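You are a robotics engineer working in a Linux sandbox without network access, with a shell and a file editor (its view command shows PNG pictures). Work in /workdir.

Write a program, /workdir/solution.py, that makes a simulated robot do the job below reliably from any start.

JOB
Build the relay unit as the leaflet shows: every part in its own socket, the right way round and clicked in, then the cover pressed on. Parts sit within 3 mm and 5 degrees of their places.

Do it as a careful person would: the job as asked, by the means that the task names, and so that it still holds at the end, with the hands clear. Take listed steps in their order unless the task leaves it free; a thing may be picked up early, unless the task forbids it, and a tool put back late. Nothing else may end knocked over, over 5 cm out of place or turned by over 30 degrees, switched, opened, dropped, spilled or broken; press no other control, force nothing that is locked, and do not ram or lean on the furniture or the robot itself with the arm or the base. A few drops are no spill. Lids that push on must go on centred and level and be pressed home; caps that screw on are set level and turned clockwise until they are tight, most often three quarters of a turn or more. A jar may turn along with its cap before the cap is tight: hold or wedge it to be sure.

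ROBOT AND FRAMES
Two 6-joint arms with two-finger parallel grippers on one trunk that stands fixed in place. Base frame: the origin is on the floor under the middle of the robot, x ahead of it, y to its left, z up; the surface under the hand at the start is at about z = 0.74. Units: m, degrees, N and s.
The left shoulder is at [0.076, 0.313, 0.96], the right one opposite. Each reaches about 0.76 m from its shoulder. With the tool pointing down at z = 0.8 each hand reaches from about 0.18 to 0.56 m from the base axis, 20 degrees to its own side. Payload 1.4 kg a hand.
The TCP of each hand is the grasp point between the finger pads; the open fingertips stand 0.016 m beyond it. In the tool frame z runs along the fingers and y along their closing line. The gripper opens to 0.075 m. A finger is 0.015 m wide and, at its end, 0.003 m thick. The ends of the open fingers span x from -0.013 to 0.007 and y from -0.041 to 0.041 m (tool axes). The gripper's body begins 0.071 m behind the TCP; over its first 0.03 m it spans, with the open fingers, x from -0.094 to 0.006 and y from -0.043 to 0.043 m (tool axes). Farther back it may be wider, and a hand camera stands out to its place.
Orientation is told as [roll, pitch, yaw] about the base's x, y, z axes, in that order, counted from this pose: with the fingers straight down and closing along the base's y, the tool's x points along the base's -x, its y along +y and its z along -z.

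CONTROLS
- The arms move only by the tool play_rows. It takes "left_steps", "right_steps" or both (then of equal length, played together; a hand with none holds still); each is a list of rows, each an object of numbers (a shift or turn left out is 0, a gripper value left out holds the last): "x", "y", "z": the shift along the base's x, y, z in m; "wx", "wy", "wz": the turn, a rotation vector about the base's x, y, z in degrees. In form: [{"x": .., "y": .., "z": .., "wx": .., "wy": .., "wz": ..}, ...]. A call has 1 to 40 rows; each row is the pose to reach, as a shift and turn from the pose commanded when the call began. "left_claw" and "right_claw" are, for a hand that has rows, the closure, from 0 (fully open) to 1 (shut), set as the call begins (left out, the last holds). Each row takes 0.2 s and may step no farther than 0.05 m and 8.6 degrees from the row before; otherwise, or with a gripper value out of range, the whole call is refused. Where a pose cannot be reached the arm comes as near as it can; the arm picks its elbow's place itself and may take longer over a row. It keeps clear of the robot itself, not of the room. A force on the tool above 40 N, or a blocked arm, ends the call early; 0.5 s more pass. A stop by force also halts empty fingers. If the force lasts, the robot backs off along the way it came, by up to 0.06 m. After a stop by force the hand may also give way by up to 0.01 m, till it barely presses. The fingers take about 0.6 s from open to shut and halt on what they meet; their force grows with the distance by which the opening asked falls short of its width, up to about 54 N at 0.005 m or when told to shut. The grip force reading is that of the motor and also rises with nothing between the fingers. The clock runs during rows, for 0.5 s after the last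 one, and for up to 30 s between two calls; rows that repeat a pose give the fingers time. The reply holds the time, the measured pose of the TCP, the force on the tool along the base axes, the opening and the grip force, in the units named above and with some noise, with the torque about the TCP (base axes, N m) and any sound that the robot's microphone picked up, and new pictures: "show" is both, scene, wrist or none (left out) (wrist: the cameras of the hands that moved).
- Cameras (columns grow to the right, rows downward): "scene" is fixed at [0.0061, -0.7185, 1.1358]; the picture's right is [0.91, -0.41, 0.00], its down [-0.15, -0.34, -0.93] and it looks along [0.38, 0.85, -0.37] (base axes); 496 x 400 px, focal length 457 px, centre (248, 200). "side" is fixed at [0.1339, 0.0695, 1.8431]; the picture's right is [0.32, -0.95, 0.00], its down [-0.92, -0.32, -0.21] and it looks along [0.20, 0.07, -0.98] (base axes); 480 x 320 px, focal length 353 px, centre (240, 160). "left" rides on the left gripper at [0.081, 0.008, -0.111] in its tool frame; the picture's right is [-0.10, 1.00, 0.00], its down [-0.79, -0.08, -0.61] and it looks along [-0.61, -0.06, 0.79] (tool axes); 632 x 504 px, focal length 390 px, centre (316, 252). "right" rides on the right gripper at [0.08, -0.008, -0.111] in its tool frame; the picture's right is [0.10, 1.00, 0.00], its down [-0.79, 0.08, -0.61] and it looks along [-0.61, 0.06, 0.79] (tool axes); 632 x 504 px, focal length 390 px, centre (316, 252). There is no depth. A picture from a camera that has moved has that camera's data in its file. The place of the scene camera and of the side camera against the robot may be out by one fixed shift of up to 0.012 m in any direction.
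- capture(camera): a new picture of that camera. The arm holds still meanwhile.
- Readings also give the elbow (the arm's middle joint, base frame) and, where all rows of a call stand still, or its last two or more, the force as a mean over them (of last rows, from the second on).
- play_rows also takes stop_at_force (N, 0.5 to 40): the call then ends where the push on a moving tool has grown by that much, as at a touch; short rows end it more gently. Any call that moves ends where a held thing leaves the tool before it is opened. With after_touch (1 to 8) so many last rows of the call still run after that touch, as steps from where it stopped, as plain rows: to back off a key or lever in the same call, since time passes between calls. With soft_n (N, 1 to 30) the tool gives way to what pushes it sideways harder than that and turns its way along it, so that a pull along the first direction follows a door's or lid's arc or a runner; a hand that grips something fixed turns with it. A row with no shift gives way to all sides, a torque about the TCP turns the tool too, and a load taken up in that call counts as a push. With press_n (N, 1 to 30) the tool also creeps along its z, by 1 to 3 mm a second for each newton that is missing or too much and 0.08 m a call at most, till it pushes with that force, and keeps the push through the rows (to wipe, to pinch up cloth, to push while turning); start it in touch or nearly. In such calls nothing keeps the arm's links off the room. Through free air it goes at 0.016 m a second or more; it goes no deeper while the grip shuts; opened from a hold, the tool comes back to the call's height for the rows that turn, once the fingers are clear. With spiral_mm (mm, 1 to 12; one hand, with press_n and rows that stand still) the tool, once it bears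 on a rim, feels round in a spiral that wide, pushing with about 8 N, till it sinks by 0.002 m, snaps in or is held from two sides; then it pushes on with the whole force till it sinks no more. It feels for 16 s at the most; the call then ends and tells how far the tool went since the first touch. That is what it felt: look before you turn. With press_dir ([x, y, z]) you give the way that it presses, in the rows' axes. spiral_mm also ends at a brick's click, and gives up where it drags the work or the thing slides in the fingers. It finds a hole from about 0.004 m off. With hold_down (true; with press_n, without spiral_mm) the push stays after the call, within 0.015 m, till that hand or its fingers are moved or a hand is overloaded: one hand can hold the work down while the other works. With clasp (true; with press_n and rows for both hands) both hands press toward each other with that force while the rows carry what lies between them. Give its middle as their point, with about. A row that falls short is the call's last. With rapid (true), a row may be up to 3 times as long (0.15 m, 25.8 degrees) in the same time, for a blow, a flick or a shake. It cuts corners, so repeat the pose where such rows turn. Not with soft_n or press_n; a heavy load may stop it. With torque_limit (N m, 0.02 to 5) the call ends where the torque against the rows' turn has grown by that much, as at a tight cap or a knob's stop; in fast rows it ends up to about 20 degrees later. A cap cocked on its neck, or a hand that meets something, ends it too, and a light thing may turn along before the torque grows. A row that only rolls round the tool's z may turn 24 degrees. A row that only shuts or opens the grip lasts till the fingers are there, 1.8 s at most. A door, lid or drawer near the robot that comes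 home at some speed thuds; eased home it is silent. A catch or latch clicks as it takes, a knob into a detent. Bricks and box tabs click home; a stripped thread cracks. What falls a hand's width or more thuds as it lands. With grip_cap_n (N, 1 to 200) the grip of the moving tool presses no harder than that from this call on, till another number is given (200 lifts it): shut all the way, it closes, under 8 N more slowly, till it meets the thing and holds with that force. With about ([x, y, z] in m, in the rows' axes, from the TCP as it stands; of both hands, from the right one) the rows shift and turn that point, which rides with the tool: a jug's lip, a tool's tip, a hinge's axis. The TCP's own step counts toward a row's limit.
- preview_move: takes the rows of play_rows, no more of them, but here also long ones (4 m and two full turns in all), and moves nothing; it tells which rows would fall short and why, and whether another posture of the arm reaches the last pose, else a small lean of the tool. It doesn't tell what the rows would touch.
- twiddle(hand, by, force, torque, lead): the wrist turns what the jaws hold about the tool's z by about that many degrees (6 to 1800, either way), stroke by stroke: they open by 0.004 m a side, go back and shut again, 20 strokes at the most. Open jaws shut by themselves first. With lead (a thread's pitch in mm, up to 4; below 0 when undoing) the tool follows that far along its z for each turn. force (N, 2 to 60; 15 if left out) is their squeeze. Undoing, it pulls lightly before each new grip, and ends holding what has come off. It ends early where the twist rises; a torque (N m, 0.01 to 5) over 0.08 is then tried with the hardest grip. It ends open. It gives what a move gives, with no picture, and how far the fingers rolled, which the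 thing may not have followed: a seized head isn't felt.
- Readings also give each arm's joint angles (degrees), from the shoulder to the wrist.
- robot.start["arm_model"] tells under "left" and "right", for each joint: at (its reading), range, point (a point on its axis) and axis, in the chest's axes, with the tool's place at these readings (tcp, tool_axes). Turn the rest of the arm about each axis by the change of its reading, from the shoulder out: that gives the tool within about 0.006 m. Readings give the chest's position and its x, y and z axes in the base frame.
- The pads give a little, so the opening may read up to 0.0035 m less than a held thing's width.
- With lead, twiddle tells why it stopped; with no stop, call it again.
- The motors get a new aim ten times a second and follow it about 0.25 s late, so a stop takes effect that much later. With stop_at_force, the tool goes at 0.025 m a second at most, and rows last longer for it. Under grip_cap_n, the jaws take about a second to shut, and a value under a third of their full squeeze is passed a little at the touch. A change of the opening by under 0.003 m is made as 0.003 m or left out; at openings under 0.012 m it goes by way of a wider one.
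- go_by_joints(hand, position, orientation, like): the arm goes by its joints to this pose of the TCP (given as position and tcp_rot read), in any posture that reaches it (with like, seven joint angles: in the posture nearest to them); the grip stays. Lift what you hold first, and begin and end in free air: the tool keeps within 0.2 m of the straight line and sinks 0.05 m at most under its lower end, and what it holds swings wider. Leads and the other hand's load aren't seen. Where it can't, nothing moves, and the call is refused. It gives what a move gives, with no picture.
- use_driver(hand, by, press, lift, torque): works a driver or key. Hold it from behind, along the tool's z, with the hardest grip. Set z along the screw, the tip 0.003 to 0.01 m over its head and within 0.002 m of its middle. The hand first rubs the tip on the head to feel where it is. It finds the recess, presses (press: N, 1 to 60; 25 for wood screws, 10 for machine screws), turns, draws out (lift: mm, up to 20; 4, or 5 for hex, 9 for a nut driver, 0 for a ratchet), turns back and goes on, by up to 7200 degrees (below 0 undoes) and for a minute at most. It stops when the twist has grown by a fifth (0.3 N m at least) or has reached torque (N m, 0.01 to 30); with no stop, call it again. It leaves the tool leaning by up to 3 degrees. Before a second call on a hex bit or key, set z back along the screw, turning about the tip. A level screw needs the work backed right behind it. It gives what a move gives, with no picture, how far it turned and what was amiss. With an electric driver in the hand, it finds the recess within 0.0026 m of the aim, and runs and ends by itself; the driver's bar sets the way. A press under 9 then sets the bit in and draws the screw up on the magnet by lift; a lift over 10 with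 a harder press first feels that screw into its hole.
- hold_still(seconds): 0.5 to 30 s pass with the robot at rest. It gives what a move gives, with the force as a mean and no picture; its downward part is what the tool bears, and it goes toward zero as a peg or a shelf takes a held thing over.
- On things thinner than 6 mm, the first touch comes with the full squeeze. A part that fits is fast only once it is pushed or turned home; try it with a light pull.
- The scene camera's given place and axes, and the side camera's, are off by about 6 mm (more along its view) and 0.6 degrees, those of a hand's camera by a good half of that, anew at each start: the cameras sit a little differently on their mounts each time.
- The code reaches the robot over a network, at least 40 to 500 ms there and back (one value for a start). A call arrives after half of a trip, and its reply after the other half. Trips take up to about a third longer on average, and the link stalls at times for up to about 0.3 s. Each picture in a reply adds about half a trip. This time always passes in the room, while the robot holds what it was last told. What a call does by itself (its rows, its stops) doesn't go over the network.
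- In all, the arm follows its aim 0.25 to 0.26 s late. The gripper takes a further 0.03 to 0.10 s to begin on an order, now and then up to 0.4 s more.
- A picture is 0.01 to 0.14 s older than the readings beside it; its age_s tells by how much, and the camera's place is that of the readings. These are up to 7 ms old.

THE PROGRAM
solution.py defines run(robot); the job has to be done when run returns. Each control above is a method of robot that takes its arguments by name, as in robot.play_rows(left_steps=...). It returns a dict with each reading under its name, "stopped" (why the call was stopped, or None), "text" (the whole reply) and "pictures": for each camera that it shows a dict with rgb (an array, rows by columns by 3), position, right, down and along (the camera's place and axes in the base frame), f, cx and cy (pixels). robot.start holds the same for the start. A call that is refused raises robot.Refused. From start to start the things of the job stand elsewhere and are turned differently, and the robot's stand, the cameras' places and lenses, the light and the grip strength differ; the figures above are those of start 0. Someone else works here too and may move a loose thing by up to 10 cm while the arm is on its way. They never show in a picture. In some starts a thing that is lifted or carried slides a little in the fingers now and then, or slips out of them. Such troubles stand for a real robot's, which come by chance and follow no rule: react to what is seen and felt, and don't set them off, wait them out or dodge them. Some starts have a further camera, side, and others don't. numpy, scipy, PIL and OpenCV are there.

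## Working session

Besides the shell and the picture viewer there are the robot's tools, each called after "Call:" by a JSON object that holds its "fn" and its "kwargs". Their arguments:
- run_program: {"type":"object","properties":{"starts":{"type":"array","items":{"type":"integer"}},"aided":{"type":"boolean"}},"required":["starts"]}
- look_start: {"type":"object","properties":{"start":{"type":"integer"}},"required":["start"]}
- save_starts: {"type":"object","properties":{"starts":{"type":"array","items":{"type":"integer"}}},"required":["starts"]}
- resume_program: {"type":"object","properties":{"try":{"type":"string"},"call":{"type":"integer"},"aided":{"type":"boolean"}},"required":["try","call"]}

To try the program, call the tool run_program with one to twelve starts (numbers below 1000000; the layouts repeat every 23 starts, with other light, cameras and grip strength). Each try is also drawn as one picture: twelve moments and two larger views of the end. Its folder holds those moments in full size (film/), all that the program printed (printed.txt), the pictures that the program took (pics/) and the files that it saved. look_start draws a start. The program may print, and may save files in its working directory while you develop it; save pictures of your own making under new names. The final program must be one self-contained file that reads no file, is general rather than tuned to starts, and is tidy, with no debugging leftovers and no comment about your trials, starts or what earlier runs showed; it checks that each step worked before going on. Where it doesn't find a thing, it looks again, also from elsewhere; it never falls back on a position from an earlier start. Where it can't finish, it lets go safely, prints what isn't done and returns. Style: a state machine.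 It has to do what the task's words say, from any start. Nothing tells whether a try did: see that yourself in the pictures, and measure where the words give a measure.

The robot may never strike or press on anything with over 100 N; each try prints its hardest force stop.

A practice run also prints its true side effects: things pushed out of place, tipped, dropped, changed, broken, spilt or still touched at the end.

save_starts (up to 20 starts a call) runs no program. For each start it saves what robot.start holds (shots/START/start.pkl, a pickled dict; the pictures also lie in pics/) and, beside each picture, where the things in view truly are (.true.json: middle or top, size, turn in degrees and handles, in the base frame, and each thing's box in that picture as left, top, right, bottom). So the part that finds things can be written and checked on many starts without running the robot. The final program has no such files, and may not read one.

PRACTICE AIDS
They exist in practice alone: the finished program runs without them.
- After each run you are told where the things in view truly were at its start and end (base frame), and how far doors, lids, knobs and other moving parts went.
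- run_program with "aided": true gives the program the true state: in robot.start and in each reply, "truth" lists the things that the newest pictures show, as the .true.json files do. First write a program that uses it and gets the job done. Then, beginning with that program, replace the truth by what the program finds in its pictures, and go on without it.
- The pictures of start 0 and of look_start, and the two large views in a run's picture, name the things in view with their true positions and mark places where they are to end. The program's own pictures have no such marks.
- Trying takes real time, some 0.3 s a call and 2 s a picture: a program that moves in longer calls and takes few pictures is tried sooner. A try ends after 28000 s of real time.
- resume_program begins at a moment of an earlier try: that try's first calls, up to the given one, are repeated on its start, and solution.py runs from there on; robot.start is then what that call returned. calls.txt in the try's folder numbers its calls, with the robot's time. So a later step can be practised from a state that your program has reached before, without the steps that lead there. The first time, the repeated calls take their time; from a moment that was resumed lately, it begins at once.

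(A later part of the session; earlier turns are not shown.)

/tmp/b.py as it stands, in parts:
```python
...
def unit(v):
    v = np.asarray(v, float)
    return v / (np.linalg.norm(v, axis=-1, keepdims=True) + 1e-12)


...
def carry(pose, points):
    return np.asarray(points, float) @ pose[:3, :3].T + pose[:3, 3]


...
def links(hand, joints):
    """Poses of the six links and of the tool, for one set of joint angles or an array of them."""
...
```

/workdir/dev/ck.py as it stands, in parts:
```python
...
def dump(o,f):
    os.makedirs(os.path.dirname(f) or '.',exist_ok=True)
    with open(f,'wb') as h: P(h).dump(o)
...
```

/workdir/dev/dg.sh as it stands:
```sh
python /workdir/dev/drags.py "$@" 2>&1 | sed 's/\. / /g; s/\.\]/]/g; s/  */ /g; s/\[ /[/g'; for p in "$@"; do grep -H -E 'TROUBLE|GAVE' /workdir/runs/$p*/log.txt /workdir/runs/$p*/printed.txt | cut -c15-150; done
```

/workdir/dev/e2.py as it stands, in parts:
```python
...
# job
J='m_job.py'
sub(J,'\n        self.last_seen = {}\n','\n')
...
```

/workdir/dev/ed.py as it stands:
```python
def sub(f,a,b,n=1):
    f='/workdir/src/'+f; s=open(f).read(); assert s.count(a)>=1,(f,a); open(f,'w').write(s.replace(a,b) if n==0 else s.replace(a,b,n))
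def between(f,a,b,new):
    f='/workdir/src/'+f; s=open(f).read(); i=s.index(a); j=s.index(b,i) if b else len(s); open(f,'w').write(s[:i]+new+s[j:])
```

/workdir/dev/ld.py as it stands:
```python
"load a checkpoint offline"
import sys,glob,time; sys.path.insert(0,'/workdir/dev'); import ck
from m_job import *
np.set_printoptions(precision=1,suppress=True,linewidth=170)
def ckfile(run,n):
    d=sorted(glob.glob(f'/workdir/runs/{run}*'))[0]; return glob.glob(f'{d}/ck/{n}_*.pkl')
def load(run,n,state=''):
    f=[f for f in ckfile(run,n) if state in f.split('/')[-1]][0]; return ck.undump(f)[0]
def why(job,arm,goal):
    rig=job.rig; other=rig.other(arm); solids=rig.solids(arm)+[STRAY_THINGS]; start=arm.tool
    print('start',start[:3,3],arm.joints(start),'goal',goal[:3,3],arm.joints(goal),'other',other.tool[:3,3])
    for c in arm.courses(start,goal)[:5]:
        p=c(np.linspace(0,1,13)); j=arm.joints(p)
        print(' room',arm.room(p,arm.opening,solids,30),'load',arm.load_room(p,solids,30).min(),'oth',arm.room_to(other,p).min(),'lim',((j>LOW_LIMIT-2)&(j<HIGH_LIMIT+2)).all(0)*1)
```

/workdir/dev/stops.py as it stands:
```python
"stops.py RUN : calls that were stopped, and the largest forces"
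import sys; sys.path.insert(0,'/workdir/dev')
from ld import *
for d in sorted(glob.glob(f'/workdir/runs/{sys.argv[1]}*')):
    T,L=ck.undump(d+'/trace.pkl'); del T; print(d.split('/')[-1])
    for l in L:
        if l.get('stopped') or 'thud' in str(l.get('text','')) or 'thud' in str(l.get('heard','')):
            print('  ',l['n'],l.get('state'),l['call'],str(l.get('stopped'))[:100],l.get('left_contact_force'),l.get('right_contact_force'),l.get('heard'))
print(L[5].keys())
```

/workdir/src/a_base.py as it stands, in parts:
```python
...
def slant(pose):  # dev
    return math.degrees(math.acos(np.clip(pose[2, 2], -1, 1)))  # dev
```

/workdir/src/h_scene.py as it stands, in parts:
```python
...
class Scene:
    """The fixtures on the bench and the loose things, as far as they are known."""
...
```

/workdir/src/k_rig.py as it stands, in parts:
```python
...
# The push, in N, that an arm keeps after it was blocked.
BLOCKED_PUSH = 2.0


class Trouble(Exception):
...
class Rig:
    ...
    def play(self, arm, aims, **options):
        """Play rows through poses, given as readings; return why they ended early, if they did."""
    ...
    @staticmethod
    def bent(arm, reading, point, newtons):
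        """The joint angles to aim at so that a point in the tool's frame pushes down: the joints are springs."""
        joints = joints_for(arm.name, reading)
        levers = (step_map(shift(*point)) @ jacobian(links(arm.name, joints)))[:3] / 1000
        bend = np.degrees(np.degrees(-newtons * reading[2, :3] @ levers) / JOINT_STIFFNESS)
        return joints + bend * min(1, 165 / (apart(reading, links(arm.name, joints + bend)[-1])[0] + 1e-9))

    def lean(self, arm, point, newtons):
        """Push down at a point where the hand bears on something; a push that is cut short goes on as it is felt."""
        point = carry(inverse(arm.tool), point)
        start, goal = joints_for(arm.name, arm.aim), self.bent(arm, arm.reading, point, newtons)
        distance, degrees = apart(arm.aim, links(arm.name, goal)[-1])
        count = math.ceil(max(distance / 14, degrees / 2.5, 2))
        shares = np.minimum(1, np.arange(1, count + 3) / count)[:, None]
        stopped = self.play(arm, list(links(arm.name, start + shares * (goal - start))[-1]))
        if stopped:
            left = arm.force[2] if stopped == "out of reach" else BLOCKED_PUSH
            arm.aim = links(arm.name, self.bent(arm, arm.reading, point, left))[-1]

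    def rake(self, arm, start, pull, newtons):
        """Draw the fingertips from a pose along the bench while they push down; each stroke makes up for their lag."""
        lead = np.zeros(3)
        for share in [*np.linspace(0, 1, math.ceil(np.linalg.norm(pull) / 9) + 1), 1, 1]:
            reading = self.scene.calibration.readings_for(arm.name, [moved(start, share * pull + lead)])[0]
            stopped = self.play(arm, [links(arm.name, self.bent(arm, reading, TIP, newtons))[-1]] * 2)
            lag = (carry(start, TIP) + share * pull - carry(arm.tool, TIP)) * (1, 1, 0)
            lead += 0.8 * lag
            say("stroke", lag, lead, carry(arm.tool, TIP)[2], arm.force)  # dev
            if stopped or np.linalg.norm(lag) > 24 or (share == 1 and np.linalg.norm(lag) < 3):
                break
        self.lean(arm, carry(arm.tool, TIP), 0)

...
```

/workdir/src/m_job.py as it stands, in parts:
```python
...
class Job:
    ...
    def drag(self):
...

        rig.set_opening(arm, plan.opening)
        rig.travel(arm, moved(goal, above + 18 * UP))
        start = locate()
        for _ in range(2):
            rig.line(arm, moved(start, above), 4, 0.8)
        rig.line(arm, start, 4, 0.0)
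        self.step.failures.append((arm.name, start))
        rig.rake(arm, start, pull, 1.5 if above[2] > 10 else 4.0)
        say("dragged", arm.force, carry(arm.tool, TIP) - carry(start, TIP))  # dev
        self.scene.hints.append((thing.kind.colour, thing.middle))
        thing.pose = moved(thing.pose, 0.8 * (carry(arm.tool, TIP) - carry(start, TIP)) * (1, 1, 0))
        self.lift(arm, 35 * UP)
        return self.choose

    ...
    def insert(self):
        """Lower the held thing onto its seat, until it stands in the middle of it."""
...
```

Call:
{"fn": "run_program", "kwargs": {"starts": [280,285,288,306,286,296,273,267,269,271,275,277], "aided": true}}

```text
start 280: the program ran to its end; ended at 2000 s after 1021 calls; force stops 0; side effects: none; picture: runs/062_start280/film.png
truly, at the start (base frame, m): relay board middle [0.362, 0.248, 0.767], turned 170.0 degrees; orange relay middle [0.541, 0.41, 0.746], turned 64.0 degrees; red fuse middle [0.529, -0.237, 0.75], turned 171.0 degrees; terminal block middle [0.605, 0.134, 0.747], turned 2.0 degrees; blue relay middle [0.53, 0.217, 0.754], turned -45.0 degrees; yellow fuse middle [0.385, -0.126, 0.742], turned 104.0 degrees; terminal block middle [0.545, -0.307, 0.755], turned -78.0 degrees; blue relay middle [0.49, 0.2, 0.763], turned -92.0 degrees; blue fuse middle [0.597, -0.165, 0.75], turned -116.0 degrees; terminal block middle [0.721, -0.311, 0.747], turned -144.0 degrees; orange relay middle [0.661, 0.353, 0.746], turned -144.0 degrees; green fuse middle [0.766, -0.232, 0.742], turned -88.0 degrees; terminal block middle [0.446, -0.27, 0.747], turned -106.0 degrees; radio module middle [0.602, 0.216, 0.751], turned -69.0 degrees; heat sink middle [0.451, 0.139, 0.75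], turned 175.0 degrees; clear cover middle [0.339, -0.297, 0.763], turned -86.0 degrees
truly, at the end (base frame, m): relay board middle [0.483, -0.001, 0.775], turned -90.0 degrees; orange relay middle [0.483, 0.071, 0.78], turned -90.0 degrees; red fuse middle [0.522, 0.071, 0.775], turned 90.0 degrees; terminal block middle [0.441, 0.04, 0.775], turned -90.0 degrees; blue relay middle [0.483, -0.042, 0.78], turned -90.0 degrees; yellow fuse middle [0.522, 0.04, 0.775], turned 90.0 degrees; terminal block middle [0.441, 0.071, 0.775], turned -91.0 degrees; blue relay middle [0.483, 0.04, 0.78], turned -90.0 degrees; blue fuse middle [0.522, -0.042, 0.775], turned 90.0 degrees; terminal block middle [0.441, -0.042, 0.775], turned -90.0 degrees; orange relay middle [0.483, -0.073, 0.78], turned -90.0 degrees; green fuse middle [0.522, -0.073, 0.775], turned 90.0 degrees; terminal block middle [0.441, -0.073, 0.775], turned -90.0 degrees; radio module middle [0.522, -0.001, 0.773], turned -89.0 degrees; heat sink middle [0.442, -0.001, 0.775], turned 91.0 degrees; clear cover middle [0.483, 0.0, 0.787], turned 90.0 degrees
calls 1021 troubles 0 left 0 1983s

start 285: the program ran to its end; ended at 2721 s after 1383 calls; force stops 0; side effects: none; picture: runs/062_start285/film.png
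truly, at the start (base frame, m): relay board middle [0.36, 0.32, 0.766], turned 175.0 degrees; orange relay middle [0.756, 0.422, 0.746], turned 103.0 degrees; red fuse middle [0.747, -0.31, 0.742], turned 60.0 degrees; terminal block middle [0.357, -0.067, 0.747], turned 33.0 degrees; blue relay middle [0.612, 0.296, 0.754], turned 166.0 degrees; yellow fuse middle [0.396, -0.13, 0.742], turned 127.0 degrees; terminal block middle [0.545, -0.253, 0.755], turned 90.0 degrees; blue relay middle [0.639, 0.219, 0.754], turned -158.0 degrees; blue fuse middle [0.702, -0.244, 0.742], turned 72.0 degrees; terminal block middle [0.673, -0.348, 0.747], turned 169.0 degrees; orange relay middle [0.516, 0.323, 0.751], turned 161.0 degrees; green fuse middle [0.534, -0.173, 0.75], turned -134.0 degrees; terminal block middle [0.521, -0.095, 0.748], turned 170.0 degrees; radio module middle [0.687, 0.337, 0.748], turned -170.0 degrees; heat sink middle [0.362, 0.15, 0.75], turned 163.0 degrees; clear cover middle [0.383, -0.301, 0.763], turned -79.0 degrees
truly, at the end (base frame, m): relay board middle [0.533, 0.049, 0.775], turned -90.0 degrees; orange relay middle [0.533, -0.023, 0.781], turned -89.0 degrees; red fuse middle [0.572, 0.122, 0.775], turned 90.0 degrees; terminal block middle [0.491, 0.121, 0.775], turned -90.0 degrees; blue relay middle [0.533, 0.09, 0.78], turned -90.0 degrees; yellow fuse middle [0.572, 0.091, 0.775], turned -90.0 degrees; terminal block middle [0.491, 0.09, 0.775], turned -90.0 degrees; blue relay middle [0.533, 0.008, 0.78], turned -90.0 degrees; blue fuse middle [0.572, 0.009, 0.775], turned -88.0 degrees; terminal block middle [0.491, -0.023, 0.775], turned -89.0 degrees; orange relay middle [0.533, 0.121, 0.78], turned -90.0 degrees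; terminal block middle [0.491, 0.008, 0.775], turned -90.0 degrees; radio module middle [0.572, 0.05, 0.773], turned -90.0 degrees; heat sink middle [0.492, 0.049, 0.775], turned 90.0 degrees; clear cover middle [0.533, 0.05, 0.787], turned 90.0 degrees; board rest middle [0.39, 0.341, 0.748], turned -92.0 degrees
calls 1383 troubles 1 left 0 2523s

start 288: the program ran to its end; ended at 1980 s after 1114 calls; force stops 0; side effects: none; picture: runs/062_start288/film.png
truly, at the start (base frame, m): relay board middle [0.247, 0.501, 0.768], turned 117.0 degrees; orange relay middle [0.518, 0.605, 0.746], turned 86.0 degrees; red fuse middle [0.545, -0.283, 0.742], turned -104.0 degrees; terminal block middle [0.411, -0.287, 0.747], turned -76.0 degrees; blue relay middle [0.557, 0.413, 0.754], turned -34.0 degrees; yellow fuse middle [0.325, -0.264, 0.742], turned -80.0 degrees; terminal block middle [0.616, -0.145, 0.747], turned 139.0 degrees; blue relay middle [0.317, 0.255, 0.746], turned 168.0 degrees; blue fuse middle [0.508, -0.034, 0.75], turned -106.0 degrees; terminal block middle [0.232, -0.153, 0.747], turned -6.0 degrees; orange relay middle [0.465, 0.556, 0.746], turned 42.0 degrees; green fuse middle [0.303, 0.124, 0.742], turned 65.0 degrees; terminal block middle [0.456, 0.018, 0.747], turned 168.0 degrees; radio module middle [0.433, 0.47, 0.756], turned 157.0 degrees; heat sink middle [0.619, 0.459, 0.75], turned 49.0 degrees; clear cover middle [0.325, -0.126, 0.763], turned -87.0 degrees
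truly, at the end (base frame, m): relay board middle [0.433, 0.151, 0.775], turned -90.0 degrees; orange relay middle [0.433, 0.079, 0.78], turned -90.0 degrees; terminal block middle [0.391, 0.223, 0.775], turned -90.0 degrees; blue relay middle [0.433, 0.11, 0.78], turned -90.0 degrees; yellow fuse middle [0.472, 0.192, 0.775], turned 90.0 degrees; terminal block middle [0.391, 0.192, 0.775], turned -90.0 degrees; blue relay middle [0.433, 0.192, 0.78], turned -90.0 degrees; blue fuse middle [0.472, 0.11, 0.775], turned 89.0 degrees; terminal block middle [0.391, 0.11, 0.775], turned -90.0 degrees; orange relay middle [0.433, 0.223, 0.78], turned -90.0 degrees; terminal block middle [0.391, 0.079, 0.775], turned -89.0 degrees; radio module middle [0.472, 0.151, 0.773], turned -90.0 degrees; heat sink middle [0.392, 0.151, 0.775], turned 90.0 degrees; clear cover middle [0.433, 0.15, 0.787], turned -90.0 degrees; board rest middle [0.303, 0.465, 0.748], turned -78.0 degrees; relay holder middle [0.498, 0.415, 0.746], turned -90.0 degrees
calls 1114 troubles 1 left 0 2096s

start 306: the program ran to its end; ended at 2603 s after 1344 calls; force stops 0; side effects: none; picture: runs/062_start306/film.png
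truly, at the start (base frame, m): relay board middle [0.418, 0.469, 0.766], turned -81.0 degrees; orange relay middle [0.637, 0.463, 0.754], turned 126.0 degrees; red fuse middle [0.429, 0.104, 0.742], turned -70.0 degrees; terminal block middle [0.394, -0.061, 0.747], turned -88.0 degrees; blue relay middle [0.57, 0.341, 0.763], turned -90.0 degrees; yellow fuse middle [0.632, 0.041, 0.742], turned 111.0 degrees; terminal block middle [0.342, -0.081, 0.747], turned 46.0 degrees; blue relay middle [0.559, 0.256, 0.754], turned -90.0 degrees; blue fuse middle [0.795, -0.233, 0.742], turned -108.0 degrees; terminal block middle [0.408, -0.008, 0.747], turned 115.0 degrees; orange relay middle [0.753, 0.395, 0.746], turned 65.0 degrees; green fuse middle [0.704, -0.09, 0.742], turned -140.0 degrees; terminal block middle [0.701, 0.083, 0.747], turned 60.0 degrees; radio module middle [0.662, 0.527, 0.748], turned 53.0 degrees; heat sink middle [0.347, 0.139, 0.75], turned -84.0 degrees; clear cover middle [0.414, -0.262, 0.763], turned 81.0 degrees
truly, at the end (base frame, m): relay board middle [0.532, 0.1, 0.775], turned -90.0 degrees; orange relay middle [0.532, 0.172, 0.781], turned -89.0 degrees; red fuse middle [0.571, 0.172, 0.775], turned -90.0 degrees; terminal block middle [0.49, 0.171, 0.775], turned -90.0 degrees; blue relay middle [0.532, 0.141, 0.78], turned -89.0 degrees; yellow fuse middle [0.571, 0.141, 0.775], turned 90.0 degrees; terminal block middle [0.49, 0.14, 0.775], turned -89.0 degrees; blue relay middle [0.532, 0.058, 0.78], turned -89.0 degrees; blue fuse middle [0.572, 0.059, 0.775], turned 90.0 degrees; terminal block middle [0.491, 0.058, 0.775], turned -90.0 degrees; orange relay middle [0.532, 0.028, 0.781], turned -89.0 degrees; terminal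 block middle [0.491, 0.027, 0.775], turned -89.0 degrees; radio module middle [0.571, 0.1, 0.773], turned -90.0 degrees; heat sink middle [0.491, 0.099, 0.775], turned 90.0 degrees; clear cover middle [0.533, 0.1, 0.787], turned 90.0 degrees; board rest middle [0.427, 0.383, 0.748], turned -99.0 degrees
calls 1344 troubles 1 left 0 2412s

start 286: the program ran to its end; ended at 1942 s after 1055 calls; force stops 0; side effects: none; picture: runs/062_start286/film.png
truly, at the start (base frame, m): relay board middle [0.401, 0.278, 0.766], turned -13.0 degrees; orange relay middle [0.64, 0.474, 0.746], turned 176.0 degrees; red fuse middle [0.399, 0.026, 0.742], turned -114.0 degrees; terminal block middle [0.335, 0.094, 0.747], turned 11.0 degrees; blue relay middle [0.57, 0.291, 0.763], turned -90.0 degrees; yellow fuse middle [0.357, -0.014, 0.742], turned -83.0 degrees; terminal block middle [0.624, -0.104, 0.755], turned 61.0 degrees; blue relay middle [0.671, 0.165, 0.746], turned -28.0 degrees; blue fuse middle [0.516, -0.214, 0.742], turned 168.0 degrees; terminal block middle [0.438, -0.002, 0.748], turned 104.0 degrees; orange relay middle [0.623, 0.326, 0.754], turned -89.0 degrees; green fuse middle [0.563, -0.218, 0.746], turned -122.0 degrees; terminal block middle [0.772, -0.342, 0.747], turned -22.0 degrees; radio module middle [0.669, 0.059, 0.748], turned 172.0 degrees; heat sink middle [0.761, 0.358, 0.75], turned 145.0 degrees; clear cover middle [0.429, -0.345, 0.763], turned -91.0 degrees
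truly, at the end (base frame, m): relay board middle [0.533, 0.05, 0.775], turned -90.0 degrees; orange relay middle [0.533, -0.022, 0.78], turned -90.0 degrees; red fuse middle [0.571, 0.122, 0.775], turned -90.0 degrees; terminal block middle [0.49, 0.122, 0.775], turned -90.0 degrees; blue relay middle [0.532, 0.091, 0.78], turned -90.0 degrees; yellow fuse middle [0.571, 0.091, 0.775], turned -89.0 degrees; terminal block middle [0.491, 0.009, 0.775], turned -90.0 degrees; blue relay middle [0.533, 0.009, 0.78], turned -90.0 degrees; blue fuse middle [0.572, 0.009, 0.775], turned -91.0 degrees; terminal block middle [0.49, 0.091, 0.775], turned -90.0 degrees; orange relay middle [0.532, 0.122, 0.78], turned -90.0 degrees; terminal block middle [0.491, -0.022, 0.775], turned -90.0 degrees; radio module middle [0.572, 0.05, 0.773], turned -90.0 degrees; heat sink middle [0.492, 0.05, 0.775], turned 91.0 degrees; clear cover middle [0.533, 0.05, 0.787], turned 90.0 degrees; board rest middle [0.43, 0.357, 0.748], turned -90.0 degrees
calls 1055 troubles 1 left 0 2061s

start 296: the program ran to its end; ended at 1927 s after 1128 calls; force stops 0; side effects: none; picture: runs/062_start296/film.png
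truly, at the start (base frame, m): relay board middle [0.253, 0.359, 0.769], turned -99.0 degrees; orange relay middle [0.52, 0.49, 0.754], turned 81.0 degrees; red fuse middle [0.587, 0.103, 0.742], turned 36.0 degrees; terminal block middle [0.59, 0.175, 0.747], turned -87.0 degrees; blue relay middle [0.512, 0.4, 0.754], turned 25.0 degrees; yellow fuse middle [0.686, -0.215, 0.742], turned -5.0 degrees; terminal block middle [0.599, 0.059, 0.747], turned 23.0 degrees; blue relay middle [0.564, 0.317, 0.754], turned -69.0 degrees; blue fuse middle [0.558, -0.14, 0.75], turned -95.0 degrees; terminal block middle [0.236, -0.167, 0.747], turned 102.0 degrees; orange relay middle [0.423, 0.461, 0.752], turned -172.0 degrees; green fuse middle [0.545, 0.105, 0.742], turned 50.0 degrees; terminal block middle [0.417, -0.236, 0.748], turned 119.0 degrees; radio module middle [0.563, 0.411, 0.756], turned -89.0 degrees; heat sink middle [0.581, 0.254, 0.75], turned 136.0 degrees; clear cover middle [0.329, -0.124, 0.763], turned -92.0 degrees
truly, at the end (base frame, m): relay board middle [0.433, 0.15, 0.775], turned -90.0 degrees; orange relay middle [0.433, 0.078, 0.78], turned -89.0 degrees; terminal block middle [0.391, 0.191, 0.775], turned -90.0 degrees; blue relay middle [0.433, 0.191, 0.78], turned -90.0 degrees; yellow fuse middle [0.472, 0.191, 0.775], turned 90.0 degrees; terminal block middle [0.391, 0.109, 0.775], turned -90.0 degrees; blue relay middle [0.433, 0.109, 0.78], turned -89.0 degrees; blue fuse middle [0.472, 0.109, 0.775], turned 90.0 degrees; terminal block middle [0.391, 0.078, 0.775], turned -90.0 degrees; orange relay middle [0.433, 0.222, 0.78], turned -90.0 degrees; radio module middle [0.472, 0.15, 0.773], turned -90.0 degrees; heat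 sink middle [0.392, 0.15, 0.775], turned 91.0 degrees; clear cover middle [0.433, 0.15, 0.787], turned -90.0 degrees; board rest middle [0.294, 0.392, 0.748], turned -91.0 degrees; relay holder middle [0.504, 0.407, 0.746], turned -83.0 degrees; relay unit housing middle [0.433, 0.15, 0.76], turned -90.0 degrees
calls 1128 troubles 0 left 0 2167s

start 273: the program ran to its end; ended at 1885 s after 1087 calls; force stops 0; side effects: none; picture: runs/062_start273/film.png
truly, at the start (base frame, m): relay board middle [0.253, 0.359, 0.769], turned -99.0 degrees; orange relay middle [0.52, 0.49, 0.754], turned 81.0 degrees; red fuse middle [0.587, 0.103, 0.742], turned 36.0 degrees; terminal block middle [0.59, 0.175, 0.747], turned -87.0 degrees; blue relay middle [0.512, 0.4, 0.754], turned 25.0 degrees; yellow fuse middle [0.686, -0.215, 0.742], turned -5.0 degrees; terminal block middle [0.599, 0.059, 0.747], turned 23.0 degrees; blue relay middle [0.564, 0.317, 0.754], turned -69.0 degrees; blue fuse middle [0.558, -0.14, 0.75], turned -95.0 degrees; terminal block middle [0.236, -0.167, 0.747], turned 102.0 degrees; orange relay middle [0.423, 0.461, 0.752], turned -172.0 degrees; green fuse middle [0.545, 0.105, 0.742], turned 50.0 degrees; terminal block middle [0.417, -0.236, 0.748], turned 119.0 degrees; radio module middle [0.563, 0.411, 0.756], turned -89.0 degrees; heat sink middle [0.581, 0.254, 0.75], turned 136.0 degrees; clear cover middle [0.329, -0.124, 0.763], turned -92.0 degrees
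truly, at the end (base frame, m): relay board middle [0.433, 0.151, 0.775], turned -90.0 degrees; orange relay middle [0.433, 0.079, 0.78], turned -90.0 degrees; red fuse middle [0.472, 0.223, 0.775], turned -90.0 degrees; terminal block middle [0.391, 0.192, 0.775], turned -90.0 degrees; blue relay middle [0.433, 0.192, 0.78], turned -90.0 degrees; yellow fuse middle [0.472, 0.192, 0.775], turned 90.0 degrees; terminal block middle [0.391, 0.11, 0.775], turned -91.0 degrees; blue relay middle [0.433, 0.11, 0.78], turned -90.0 degrees; blue fuse middle [0.472, 0.11, 0.775], turned 90.0 degrees; terminal block middle [0.391, 0.079, 0.775], turned -90.0 degrees; orange relay middle [0.433, 0.223, 0.78], turned -90.0 degrees; green fuse middle [0.472, 0.079, 0.775], turned 90.0 degrees; terminal block middle [0.391, 0.223, 0.775], turned -91.0 degrees; radio module middle [0.472, 0.151, 0.773], turned -90.0 degrees; heat sink middle [0.392, 0.151, 0.775], turned 90.0 degrees; clear cover middle [0.433, 0.15, 0.787], turned -90.0 degrees
calls 1087 troubles 0 left 0 2076s

start 267: the program ran to its end; ended at 2308 s after 1098 calls; force stops 0; side effects: none; picture: runs/062_start267/film.png
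truly, at the start (base frame, m): relay board middle [0.31, 0.359, 0.769], turned -98.0 degrees; orange relay middle [0.563, 0.464, 0.754], turned 89.0 degrees; red fuse middle [0.466, -0.263, 0.742], turned -158.0 degrees; terminal block middle [0.71, -0.225, 0.747], turned 45.0 degrees; blue relay middle [0.468, 0.333, 0.753], turned 179.0 degrees; yellow fuse middle [0.301, 0.077, 0.742], turned 109.0 degrees; terminal block middle [0.359, -0.032, 0.747], turned -127.0 degrees; blue relay middle [0.462, 0.29, 0.752], turned 179.0 degrees; blue fuse middle [0.676, -0.331, 0.742], turned -16.0 degrees; terminal block middle [0.642, -0.06, 0.747], turned -36.0 degrees; orange relay middle [0.478, 0.409, 0.754], turned -171.0 degrees; green fuse middle [0.377, 0.09, 0.742], turned -130.0 degrees; terminal block middle [0.636, -0.02, 0.747], turned 159.0 degrees; radio module middle [0.608, 0.213, 0.748], turned -65.0 degrees; heat sink middle [0.32, 0.144, 0.75], turned -96.0 degrees; clear cover middle [0.367, -0.142, 0.763], turned -178.0 degrees
truly, at the end (base frame, m): relay board middle [0.482, 0.05, 0.775], turned -90.0 degrees; orange relay middle [0.483, -0.022, 0.78], turned -90.0 degrees; terminal block middle [0.44, 0.09, 0.775], turned -90.0 degrees; blue relay middle [0.483, 0.009, 0.78], turned -89.0 degrees; yellow fuse middle [0.521, 0.091, 0.775], turned 90.0 degrees; terminal block middle [0.44, 0.121, 0.775], turned -90.0 degrees; blue relay middle [0.482, 0.091, 0.78], turned -90.0 degrees; blue fuse middle [0.522, 0.009, 0.775], turned 90.0 degrees; terminal block middle [0.441, -0.023, 0.775], turned -90.0 degrees; orange relay middle [0.482, 0.122, 0.78], turned -89.0 degrees; green fuse middle [0.522, -0.022, 0.775], turned -90.0 degrees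; terminal block middle [0.441, 0.008, 0.775], turned -90.0 degrees; radio module middle [0.521, 0.05, 0.773], turned -89.0 degrees; heat sink middle [0.441, 0.049, 0.775], turned -89.0 degrees; clear cover middle [0.483, 0.05, 0.787], turned 90.0 degrees; board rest middle [0.347, 0.327, 0.748], turned -87.0 degrees
calls 1098 troubles 2 left 0 2177s

start 269: the program ran to its end; ended at 2121 s after 938 calls; force stops 0; side effects: none; picture: runs/062_start269/film.png
truly, at the start (base frame, m): relay board middle [0.339, 0.363, 0.769], turned 2.0 degrees; orange relay middle [0.561, 0.374, 0.754], turned 90.0 degrees; red fuse middle [0.756, -0.333, 0.742], turned 178.0 degrees; terminal block middle [0.449, -0.415, 0.747], turned -71.0 degrees; blue relay middle [0.553, 0.25, 0.754], turned 131.0 degrees; yellow fuse middle [0.452, -0.344, 0.748], turned -95.0 degrees; terminal block middle [0.513, -0.381, 0.748], turned 157.0 degrees; blue relay middle [0.481, 0.217, 0.754], turned -172.0 degrees; blue fuse middle [0.474, -0.237, 0.75], turned 16.0 degrees; terminal block middle [0.371, -0.053, 0.747], turned 110.0 degrees; orange relay middle [0.504, 0.288, 0.763], turned -83.0 degrees; green fuse middle [0.365, 0.047, 0.742], turned 118.0 degrees; terminal block middle [0.618, -0.421, 0.747], turned 55.0 degrees; radio module middle [0.65, 0.033, 0.748], turned 114.0 degrees; heat sink middle [0.654, 0.189, 0.75], turned -98.0 degrees; clear cover middle [0.344, -0.22, 0.763], turned 84.0 degrees
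truly, at the end (base frame, m): relay board middle [0.482, 0.001, 0.775], turned -90.0 degrees; orange relay middle [0.482, -0.071, 0.78], turned -90.0 degrees; red fuse middle [0.521, 0.073, 0.775], turned -90.0 degrees; terminal block middle [0.44, 0.073, 0.775], turned -90.0 degrees; blue relay middle [0.482, -0.04, 0.78], turned -90.0 degrees; yellow fuse middle [0.521, 0.042, 0.775], turned 90.0 degrees; terminal block middle [0.44, -0.04, 0.775], turned -90.0 degrees; blue relay middle [0.482, 0.042, 0.78], turned -90.0 degrees; blue fuse middle [0.521, -0.04, 0.775], turned 90.0 degrees; terminal block middle [0.44, 0.042, 0.775], turned -90.0 degrees; orange relay middle [0.482, 0.073, 0.78], turned -91.0 degrees; green fuse middle [0.521, -0.071, 0.775], turned 90.0 degrees; terminal block middle [0.44, -0.071, 0.775], turned -92.0 degrees; radio module middle [0.521, 0.001, 0.773], turned -90.0 degrees; heat sink middle [0.441, 0.001, 0.775], turned -91.0 degrees; clear cover middle [0.483, 0.0, 0.787], turned 90.0 degrees
calls 938 troubles 1 left 0 2022s

start 271: the program ran to its end; ended at 1813 s after 1069 calls; force stops 0; side effects: none; picture: runs/062_start271/film.png
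truly, at the start (base frame, m): relay board middle [0.341, 0.274, 0.769], turned 91.0 degrees; orange relay middle [0.608, 0.343, 0.751], turned 72.0 degrees; red fuse middle [0.383, -0.243, 0.742], turned -25.0 degrees; terminal block middle [0.452, -0.49, 0.747], turned 84.0 degrees; blue relay middle [0.524, 0.202, 0.754], turned 14.0 degrees; yellow fuse middle [0.533, -0.413, 0.75], turned -30.0 degrees; terminal block middle [0.451, -0.278, 0.755], turned 77.0 degrees; blue relay middle [0.542, 0.141, 0.754], turned -37.0 degrees; blue fuse middle [0.638, -0.342, 0.742], turned -21.0 degrees; terminal block middle [0.316, -0.022, 0.747], turned 113.0 degrees; orange relay middle [0.571, 0.244, 0.754], turned 55.0 degrees; green fuse middle [0.514, -0.505, 0.742], turned 61.0 degrees; terminal block middle [0.593, -0.293, 0.747], turned -162.0 degrees; radio module middle [0.367, 0.102, 0.748], turned -1.0 degrees; heat sink middle [0.314, -0.072, 0.75], turned -52.0 degrees; clear cover middle [0.32, -0.413, 0.763], turned 73.0 degrees
truly, at the end (base frame, m): relay board middle [0.433, -0.049, 0.775], turned -90.0 degrees; orange relay middle [0.433, -0.121, 0.78], turned -90.0 degrees; red fuse middle [0.472, 0.022, 0.775], turned 90.0 degrees; terminal block middle [0.391, -0.008, 0.775], turned -90.0 degrees; blue relay middle [0.433, -0.008, 0.78], turned -90.0 degrees; yellow fuse middle [0.472, -0.009, 0.775], turned -90.0 degrees; terminal block middle [0.391, -0.121, 0.775], turned -90.0 degrees; blue relay middle [0.433, -0.09, 0.78], turned -90.0 degrees; blue fuse middle [0.472, -0.091, 0.775], turned 91.0 degrees; terminal block middle [0.391, 0.023, 0.775], turned -90.0 degrees; orange relay middle [0.433, 0.023, 0.78], turned -90.0 degrees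; green fuse middle [0.472, -0.122, 0.775], turned -90.0 degrees; terminal block middle [0.391, -0.09, 0.775], turned -91.0 degrees; radio module middle [0.472, -0.05, 0.773], turned -90.0 degrees; heat sink middle [0.392, -0.049, 0.775], turned -90.0 degrees; clear cover middle [0.433, -0.05, 0.787], turned 90.0 degrees
calls 1069 troubles 4 left 0 1983s

start 275: the program ran to its end; ended at 2283 s after 1255 calls; force stops 0; side effects: none; picture: runs/062_start275/film.png
truly, at the start (base frame, m): relay board middle [0.354, 0.259, 0.769], turned -118.0 degrees; orange relay middle [0.717, 0.335, 0.746], turned 94.0 degrees; red fuse middle [0.684, -0.326, 0.742], turned -106.0 degrees; terminal block middle [0.542, -0.34, 0.755], turned -121.0 degrees; blue relay middle [0.577, 0.261, 0.754], turned 10.0 degrees; yellow fuse middle [0.609, 0.094, 0.742], turned -44.0 degrees; terminal block middle [0.453, -0.428, 0.747], turned 63.0 degrees; blue relay middle [0.622, 0.199, 0.752], turned 2.0 degrees; blue fuse middle [0.64, -0.106, 0.742], turned 5.0 degrees; terminal block middle [0.345, 0.001, 0.747], turned -138.0 degrees; orange relay middle [0.715, 0.272, 0.746], turned 94.0 degrees; green fuse middle [0.303, -0.119, 0.742], turned 53.0 degrees; terminal block middle [0.489, -0.299, 0.755], turned 56.0 degrees; radio module middle [0.63, 0.39, 0.748], turned 108.0 degrees; heat sink middle [0.62, 0.017, 0.75], turned 6.0 degrees; clear cover middle [0.355, -0.316, 0.763], turned -91.0 degrees
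truly, at the end (base frame, m): relay board middle [0.482, 0.0, 0.775], turned -90.0 degrees; orange relay middle [0.482, 0.072, 0.78], turned -91.0 degrees; red fuse middle [0.521, 0.072, 0.775], turned 90.0 degrees; terminal block middle [0.44, -0.041, 0.775], turned -90.0 degrees; blue relay middle [0.482, -0.041, 0.78], turned -89.0 degrees; yellow fuse middle [0.521, 0.041, 0.775], turned 90.0 degrees; terminal block middle [0.44, 0.041, 0.775], turned -90.0 degrees; blue relay middle [0.482, 0.041, 0.78], turned -90.0 degrees; blue fuse middle [0.521, -0.041, 0.775], turned 90.0 degrees; terminal block middle [0.44, 0.072, 0.775], turned -90.0 degrees; orange relay middle [0.483, -0.072, 0.78], turned -90.0 degrees; green fuse middle [0.522, -0.072, 0.775], turned -90.0 degrees; terminal block middle [0.441, -0.072, 0.775], turned -90.0 degrees; radio module middle [0.521, 0.0, 0.773], turned -90.0 degrees; heat sink middle [0.441, 0.0, 0.775], turned 91.0 degrees; clear cover middle [0.483, 0.0, 0.787], turned 90.0 degrees
hand_over: the fingers did not close on the radio module as they should
calls 1255 troubles 0 left 0 2268s

start 277: the program ran to its end; ended at 1391 s after 839 calls; force stops 0; side effects: none; picture: runs/062_start277/film.png
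truly, at the start (base frame, m): relay board middle [0.343, 0.224, 0.769], turned -97.0 degrees; orange relay middle [0.404, 0.448, 0.746], turned 36.0 degrees; red fuse middle [0.582, -0.049, 0.742], turned -61.0 degrees; terminal block middle [0.577, -0.273, 0.748], turned -138.0 degrees; blue relay middle [0.498, 0.286, 0.763], turned -94.0 degrees; yellow fuse middle [0.489, -0.355, 0.75], turned -113.0 degrees; terminal block middle [0.433, -0.249, 0.755], turned -74.0 degrees; blue relay middle [0.536, 0.236, 0.754], turned 93.0 degrees; blue fuse middle [0.476, -0.154, 0.747], turned 52.0 degrees; terminal block middle [0.329, -0.071, 0.748], turned 83.0 degrees; orange relay middle [0.501, 0.334, 0.763], turned -94.0 degrees; green fuse middle [0.572, 0.055, 0.742], turned -80.0 degrees; terminal block middle [0.573, -0.317, 0.747], turned -44.0 degrees; radio module middle [0.57, 0.32, 0.756], turned 79.0 degrees; heat sink middle [0.57, 0.156, 0.75], turned 109.0 degrees; clear cover middle [0.304, -0.269, 0.763], turned -115.0 degrees
truly, at the end (base frame, m): relay board middle [0.433, 0.0, 0.775], turned -90.0 degrees; orange relay middle [0.433, -0.072, 0.78], turned -90.0 degrees; red fuse middle [0.472, 0.072, 0.775], turned 90.0 degrees; terminal block middle [0.391, -0.072, 0.775], turned -90.0 degrees; blue relay middle [0.433, 0.041, 0.78], turned -90.0 degrees; yellow fuse middle [0.472, 0.041, 0.775], turned 89.0 degrees; terminal block middle [0.391, 0.072, 0.775], turned -90.0 degrees; blue relay middle [0.433, -0.041, 0.781], turned -90.0 degrees; blue fuse middle [0.472, -0.041, 0.775], turned 90.0 degrees; terminal block middle [0.391, 0.041, 0.775], turned -90.0 degrees; orange relay middle [0.433, 0.072, 0.78], turned -90.0 degrees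; green fuse middle [0.472, -0.072, 0.775], turned -90.0 degrees; terminal block middle [0.391, -0.041, 0.775], turned -91.0 degrees; radio module middle [0.472, 0.0, 0.773], turned -90.0 degrees; heat sink middle [0.392, 0.0, 0.775], turned 90.0 degrees; clear cover middle [0.433, 0.0, 0.787], turned -90.0 degrees
calls 839 troubles 1 left 0 1649s
```

```bash
cd /workdir; python dev/chk.py 062; grep -H TROUBLE runs/062*/log.txt | cut -c15-150; python dev/stops.py 062 | cut -c1-150 | head -30
```

```text
062_start267 15
062_start269 15
062_start271 15
062_start273 15
062_start275 15
062_start277
   15
   (('relay', -41), 'good till', (170, 'push'), 'then', (171, 'release'), 'last', (1, 0.0, np.float64(781.0)))
062_start280 15
062_start285
   15
   (('relay', -72), 'good till', (1378, 'push'), 'then', (1379, 'release'), 'last', (1, 1.0, np.float64(781.0)))
062_start286 15
062_start288 15
062_start296 15
062_start306
   15
   (('relay', 72), 'good till', (1339, 'push'), 'then', (1340, 'release'), 'last', (0, 1.0, np.float64(781.0)))
   (('relay', -72), 'good till', (1007, 'push'), 'then', (1008, 'push'), 'last', (1, 1.0, np.float64(781.0)))
267/log.txt:TROUBLE 362 pick the fingers did not close on the red fuse as they should
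267/log.txt:TROUBLE 1037 push the radio module did not go in
269/log.txt:TROUBLE 437 pick the fingers did not close on the blue fuse as they should
271/log.txt:TROUBLE 380 pick the fingers did not close on the blue fuse as they should
271/log.txt:TROUBLE 559 push the green fuse did not go in
271/log.txt:TROUBLE 592 push the green fuse did not go in
271/log.txt:TROUBLE 625 push the green fuse did not go in
275/log.txt:    TROUBLE 1138 meeting the fingers did not close on the radio module as they should
277/log.txt:TROUBLE 781 push the radio module did not go in
285/log.txt:TROUBLE 1175 pick the left arm was stopped: stopped in row 6 (left hand): the held thing left the tool; the commanded pose i
286/log.txt:TROUBLE 855 insert the heat sink in the hand could not be made out
288/log.txt:TROUBLE 32 survey the nest or the leaflet was not found
306/log.txt:TROUBLE 628 pick the blue fuse is not where it was
062_start267
062_start269
062_start271
   380 None play_rows stopped in row 1 (right hand): the held thing left the tool; the commanded pose is now the measured  [1.2, 0.4, -0.4] [0.9, 0.2,
   935 None play_rows stopped in row 5 (left hand): the arm was blocked; the commanded pose is now the measured one [-0.7, -0.8, 3.3] [0.1, -0.1, 0.3]
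062_start273
062_start275
062_start277
062_start280
062_start285
   367 None play_rows stopped in row 3 (right hand): the arm was blocked (hand on something outside); the commanded pose i [0.4, 1.6, -0.2] [6.6, -0.5
   385 None play_rows stopped in row 2 (right hand): the arm was blocked (hand on something outside); the commanded pose i [1.6, 1.1, 0.2] [6.5, -0.1,
   436 None play_rows stopped in row 3 (right hand): the arm was blocked (hand on something outside); the commanded pose i [1.0, 0.5, 0.3] [4.1, 0.6, 
   905 None play_rows stopped in row 7 (left hand): the arm was blocked (hand on something outside); the commanded pose is [-0.5, 2.0, 0.0] [0.4, 0.5,
   1175 None play_rows stopped in row 6 (left hand): the held thing left the tool; the commanded pose is now the measured o [0.5, -0.7, -1.3] [1.0, -1
062_start286
   440 None play_rows stopped in row 7 (left hand): the arm was blocked; the commanded pose is now the measured one [-1.7, 1.8, -0.7] [-0.5, 0.5, -1.2
   510 None play_rows stopped in row 5 (right hand): the arm was blocked; the commanded pose is now the measured one [-0.7, 0.9, -0.3] [-3.7, -1.4, 0.
062_start288
062_start296
062_start306
dict_keys(['stopped', 'text', 'taken', 'truth', 'n', 'call', 'kw', 'tag'])
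```

```bash
cd /workdir; python dev/build.py dev/built_v4.py; cp -r src old/src_062; dev/dg.sh 062_start285 062_start306 062_start28[08] 062_start275| grep -v TROUBLE | cut -c1-150; head -30 runs/062_start288/log.txt | cut -c1-150; sed -n 126,188p src/h_scene.py
```

```text
dev/built_v4.py 3186 lines; longest 134
== 062_start285
278 orange relay l t 55 el [35 100] off [26 -13 -2] at [756 422 746] pull [-95 55] tip [-94 55 8] moved [-91 51] tilt 90 90
360 red fuse r t 61 el [26 86] off [18 -5 3] at [747 -310 742] pull [-39 10] tip [2 -0 4] moved [1 -1] tilt 90 90
377 red fuse r t 61 el [25 -79] off [11 -5 3] at [748 -311 742] pull [-35 20] tip [-0 -1 6] moved [-2 1] tilt 90 90
398 red fuse r t 49 el [48 54] off [17 10 -2] at [746 -310 742] pull [-78 -78] tip [-78 -78 4] moved [0 0] tilt 90 90
428 red fuse r t 61 el [27 -98] off [20 5 2] at [746 -310 742] pull [-23 -6] tip [-2 -1 6] moved [-3 1] tilt 90 90
446 red fuse r t 58 el [25 77] off [15 12 3] at [743 -309 742] pull [-28 -28] tip [-25 -25 -0] moved [-26 -23] tilt 90 90
466 red fuse r t 46 el [34 -111] off [17 9 2] at [717 -332 742] pull [-74 -42] tip [-72 -42 -0] moved [-67 -37] tilt 90 90
491 red fuse r t 43 el [62 -32] off [-3 18 4] at [650 -369 742] pull [6 -23] tip [9 -16 0] moved [4 -13] tilt 90 90
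511 red fuse r t 40 el [55 80] off [18 4 2] at [654 -382 742] pull [-106 -28] tip [-106 -27 -2] moved [-100 -33] tilt 90 90
686 blue fuse r t 49 el [40 67] off [10 15 3] at [702 -244 742] pull [-55 -95] tip [-53 -94 -1] moved [-54 -93] tilt 90 90
716 blue fuse r t 40 el [48 34] off [5 16 3] at [648 -337 742] pull [-16 -58] tip [-16 -56 -1] moved [-20 -50] tilt 90 90
740 blue fuse r t 40 el [65 70] off [20 4 3] at [628 -387 742] pull [-106 -28] tip [-102 -29 -2] moved [-102 -25] tilt 90 90
== 062_start306
238 orange relay l t 52 el [33 -96] off [17 18 -2] at [753 395 746] pull [-55 -95] tip [-54 -95 -0] moved [-59 -106] tilt 90 90
266 orange relay l t 43 el [40 38] off [13 24 -1] at [694 289 746] pull [-22 -82] tip [-21 -80 -2] moved [-25 -78] tilt 90 90
420 yellow fuse r t 49 el [43 -96] off [0 19 3] at [632 41 742] pull [-0 -85] tip [2 -81 1] moved [-4 -81] tilt 90 90
444 yellow fuse r t 32 el [46 -66] off [17 0 2] at [628 -40 742] pull [-110 0] tip [-109 -1 -2] moved [-107 -10] tilt 90 90
556 blue fuse r t 61 el [29 98] off [16 -8 2] at [795 -233 742] pull [-35 20] tip [-33 16 -1] moved [-34 18] tilt 90 90
574 blue fuse r t 49 el [41 -98] off [13 12 2] at [761 -215 742] pull [-78 -78] tip [-77 -78 -0] moved [-75 -75] tilt 90 90
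696 green fuse r t 46 el [42 -57] off [16 -8 3] at [704 -90 742] pull [-21 12] tip [-21 13 -2] moved [-14 9] tilt 90 90
710 green fuse r t 43 el [51 47] off [1 -18 4] at [690 -81 742] pull [0 24] tip [5 21 -2] moved [2 17] tilt 90 90
726 green fuse r t 40 el [43 105] off [13 -12 2] at [692 -64 742] pull [-42 42] tip [-40 42 -1] moved [-42 37] tilt 90 90
746 green fuse r t 40 el [57 -90] off [18 5 2] at [650 -27 742] pull [-58 -16] tip [-58 -15 -2] moved [-56 -15] tilt 90 90
1053 terminal blo l t 49 el [44 -85] off [15 -7 -3] at [701 83 747] pull [-21 12] tip [-22 9 8] moved [-25 8] tilt 90 90
1069 terminal blo l t 46 el [52 95] off [13 -10 -2] at [676 91 747] pull [-21 12] tip [-22 8 6] moved [-23 11] tilt 90 90
1085 terminal blo l t 43 el [36 -58] off [5 -19 -3] at [653 102 747] pull [0 110] tip [1 110 6] moved [-4 109] tilt 90 90
== 062_start280
497 green fuse r t 58 el [43 -88] off [17 1 3] at [766 -232 742] pull [-60 0] tip [-59 -1 -2] moved [-61 -11] tilt 90 90
515 green fuse r t 40 el [46 50] off [10 16 3] at [705 -243 742] pull [-55 -95] tip [-54 -92 -2] moved [-45 -85] tilt 90 90
741 terminal blo r t 46 el [52 59] off [16 7 -1] at [721 -311 747] pull [-78 -78] tip [-76 -76 3] moved [-76 -77] tilt 90 90
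== 062_start288
849 terminal blo r t 8 el [126 -47] off [-1 17 -3] at [232 -153 747] pull [-0 -110] tip [2 -110 -1] moved [-1 -108] tilt 90 90
== 062_start275
76 orange relay l t 40 el [35 -58] off [19 -21 -1] at [717 335 746] pull [-55 95] tip [-52 94 3] moved [-57 92] tilt 90 90
394 orange relay l t 43 el [43 58] off [24 17 -1] at [715 272 746] pull [-78 -78] tip [-77 -79 2] moved [-68 -82] tilt 90 90
478 red fuse r t 40 el [45 45] off [13 12 3] at [684 -326 742] pull [-78 -78] tip [-77 -74 -1] moved [-73 -73] tilt 90 90
676 blue fuse r t 32 el [50 77] off [15 9 2] at [640 -106 742] pull [-52 -30] tip [-51 -30 -2] moved [-50 -30] tilt 90 90
[0] 1s survey board
TROUBLE 32 survey the nest or the leaflet was not found
[32] 37s recover board
[32] 37s survey board
[64] 177s choose board
[64] 177s inspect board
    thing board 0.85 [ 2.  -1.  -0.3 -0.2 -0.2  0.2]
[66] 183s pick board
    plan left insert 1.06 tilt 4.66 grasp 0.42 23.90 0.00
    thing board 0.85 [-0.5 -0.7 -0.2  0.2 -0.4 -0.2]
    thing board 0.84 [ 0.2  0.1 -0.1  0.  -0.  -0. ]
    close in 24 [-1.4  0.1  0.2] 1.36 0.20
    thing board 0.85 [ 0.3  0.5 -0.   0.1  0.   0.1]
    close in 24 [-0.5  1.   0.7] 1.11 0.24
    down [-0.7 -0.4  1.9] 0.00
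    down [ 0.3  0.2 -0.1] 0.00
    gripped 23.50 of 23.90 off [-0.1 -0.4  0.2 -0.   0.2 -0. ]
    lifted [-2.9 -3.3 -4.8]
[77] 195s hold board
    held 0.80 [-0.6  0.   0.5 -0.  -0.1 -0.1]
    plan left insert 0.46 0.46
[78] 196s insert board
    held 0.73 [-0.1 -0.   0.1  0.1  0.1  0. ]
    thing board 0.78 [-2.1 -2.7  2.1 -0.5  0.1  0.3]
    thing nest 0.83 [-1.1  1.1  0.5  0.1  0.5 -0. ]
    held 0.72 [ 0.  -0.  -0.  -0.1 -0.  -0. ]
    thing board 0.80 [-2.9 -2.8  2.1 -0.5  0.2  0.4]
    thing nest 0.84 [ 0.8  0.4 -0.6 -0.  -0.2 -0.3]
    close in 15.00 [-0.7  0.2 -2.2] 0.77 0.31
    held 0.73 [-0. -0.  0.  0.  0.  0.]
    def recalibrate(self, views):
        self.calibration.solve()
        self.place_views(views)
        for name, pose in self.calibration.marks.items():
            self.fixtures[name].pose = pose

    def sight(self, view, name, mm, tries):
        """Find a fixture in a view, if enough of it is there, and note it for the calibration."""
        fixture = self.fixtures[name]
        shape, pose = fixture.kind.shape, fixture.pose
        if self.calibration.has_seen(name, view) or share_seen(view, shape, pose) < 0.55:
            return
        fit = fit_widely(shape, pose, view, mm, mm / 4, 0.8, tries)
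        if fit.quality > (0.77 if fixture.kind is NEST else 0.7) and fit.count > 100:
            self.calibration.sight(name, view, fit)

    def add_fixture(self, kind, pose):
        self.calibration.add_mark(kind.name, pose)
        self.fixtures[kind.name] = Thing(kind, self.calibration.marks[kind.name])

    def find_nest(self, views, hand):
        """Find the nest in one hand's views and get a first calibration of that arm from it."""
        own, known = [view for view in views if view.hand == hand], self.fixtures.get("nest")
        near, radius = (known.pose[:3, 3], 70) if known else ((480, 40, TABLE), 200)
        hints = [(*search_mosaic(mosaic([view]), NEST.shape, near, radius, range(-106, -73, 4)), view) for view in own]
        for pose, _, view in sorted(hints, key=lambda hint: -hint[1])[:8]:
            fit = fit_widely(NEST.shape, pose, view, 8, 2, 0.8, 8)
            if fit.quality > 0.77 and share_seen(view, NEST.shape, fit.pose) > 0.5:
                if not known:
                    self.add_fixture(NEST, fit.pose)
                self.calibration.sight("nest", view, fit)
                self.recalibrate(views)
                for other in own:
                    self.sight(other, "nest", 4, 3)
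                    self.recalibrate(views)
                return True
        return False

    def find_fixtures(self, views):
        """Find the trays, the board's rest, the leaflet and the mat's outline; tell whether the leaflet was seen."""
        nest, plan = self.fixtures["nest"].pose, mosaic(views)
        for kind, x, y in self.TRAYS:
            pose, score = search_mosaic(plan, kind.shape, (nest[0, 3] + x, nest[1, 3] + y, TABLE), 80, range(-120, -59, 3))
            if score > 0.45:
                self.add_fixture(kind, pose)
        for view in views:
            for name in self.calibration.marks:
                self.sight(view, name, 3, 2)
            self.recalibrate(views)
        pose, score = search_mosaic(mosaic(views), REST.shape, (nest[0, 3] - 129, nest[1, 3] + 277, TABLE), 80, range(-120, -59, 3))
        if score > 0.35:
            self.fixtures["rest"] = Thing(REST, pose)
        plan = mosaic(views, TABLE)
        leaflet = find_leaflet(plan, nest)
        if leaflet is None:
            return False
        self.fixtures["leaflet"] = Thing(LEAFLET, leaflet)
        grey, u, v = grey_and_tint(plan.smooth)
        level, a, b = grey_and_tint(MAT)
        matte = (np.hypot(u / grey - a / level, v / grey - b / level) < 0.07) & (grey > 0.7 * level) & plan.covered
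        self.mat = cv2.convexHull(plan.ground(largest_patch(matte, 5), TABLE)[:, :2].astype(np.float32))
        return True
```

```bash
cd /workdir; cat > /tmp/e.py <<'E'
from ed import *
sub('k_rig.py','''    def bent(arm, reading, point, newtons):
        """The joint angles to aim at so that a point in the tool's frame pushes down: the joints are springs."""''','''    def bent(arm, reading, point, force):
        """The joint angles to aim at so that a point in the tool's frame exerts a force: the joints are springs."""''')
sub('k_rig.py','''np.degrees(-newtons * reading[2, :3] @ levers)''','''np.degrees(force @ reading[:3, :3] @ levers)''')
sub('k_rig.py','''self.bent(arm, arm.reading, point, newtons)''','''self.bent(arm, arm.reading, point, -newtons * UP)''')
sub('k_rig.py','''self.bent(arm, arm.reading, point, left)''','''self.bent(arm, arm.reading, point, -left * UP)''')
sub('k_rig.py','''            stopped = self.play(arm, [links(arm.name, self.bent(arm, reading, TIP, newtons))[-1]] * 2)
''','''            force = newtons * (MAT_FRICTION * (share > 0) * unit(pull) - UP)
            stopped = self.play(arm, [links(arm.name, self.bent(arm, reading, TIP, force))[-1]] * 2)
''')
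sub('k_rig.py','''BLOCKED_PUSH = 2.0
''','''BLOCKED_PUSH = 2.0
MAT_FRICTION = 0.7
''')
sub('k_rig.py','''carry(arm.tool, TIP)[2], arm.force)  # dev''','''carry(arm.tool, TIP)[2], 180 - slant(arm.tool), arm.force)  # dev''')
sub('m_job.py','''1.5 if above[2] > 10 else 4.0''','''1.5 if above[2] > 10 else 3.0''')
E
cd dev; PYTHONPATH=. python /tmp/e.py; cd ..; grep -n 'bent(' src/*.py | cut -c1-60; cat > solution.py <<'E'
import sys; sys.path.insert(0,'/workdir/dev')
import devrun,ck,h_scene
def run(robot):
    f=h_scene.Scene.find_nest
    def g(self,views,hand):
        ck.dump((self,views),f'views_{hand}.pkl'); return f(self,views,hand)
    h_scene.Scene.find_nest=g
    devrun.run(robot,limit=20)
E
```

```text
src/k_rig.py:118:    def bent(arm, reading, point, force):
src/k_rig.py:128:        start, goal = joints_for(arm.name, 
src/k_rig.py:135:            arm.aim = links(arm.name, self.
src/k_rig.py:143:            stopped = self.play(arm, [links
```

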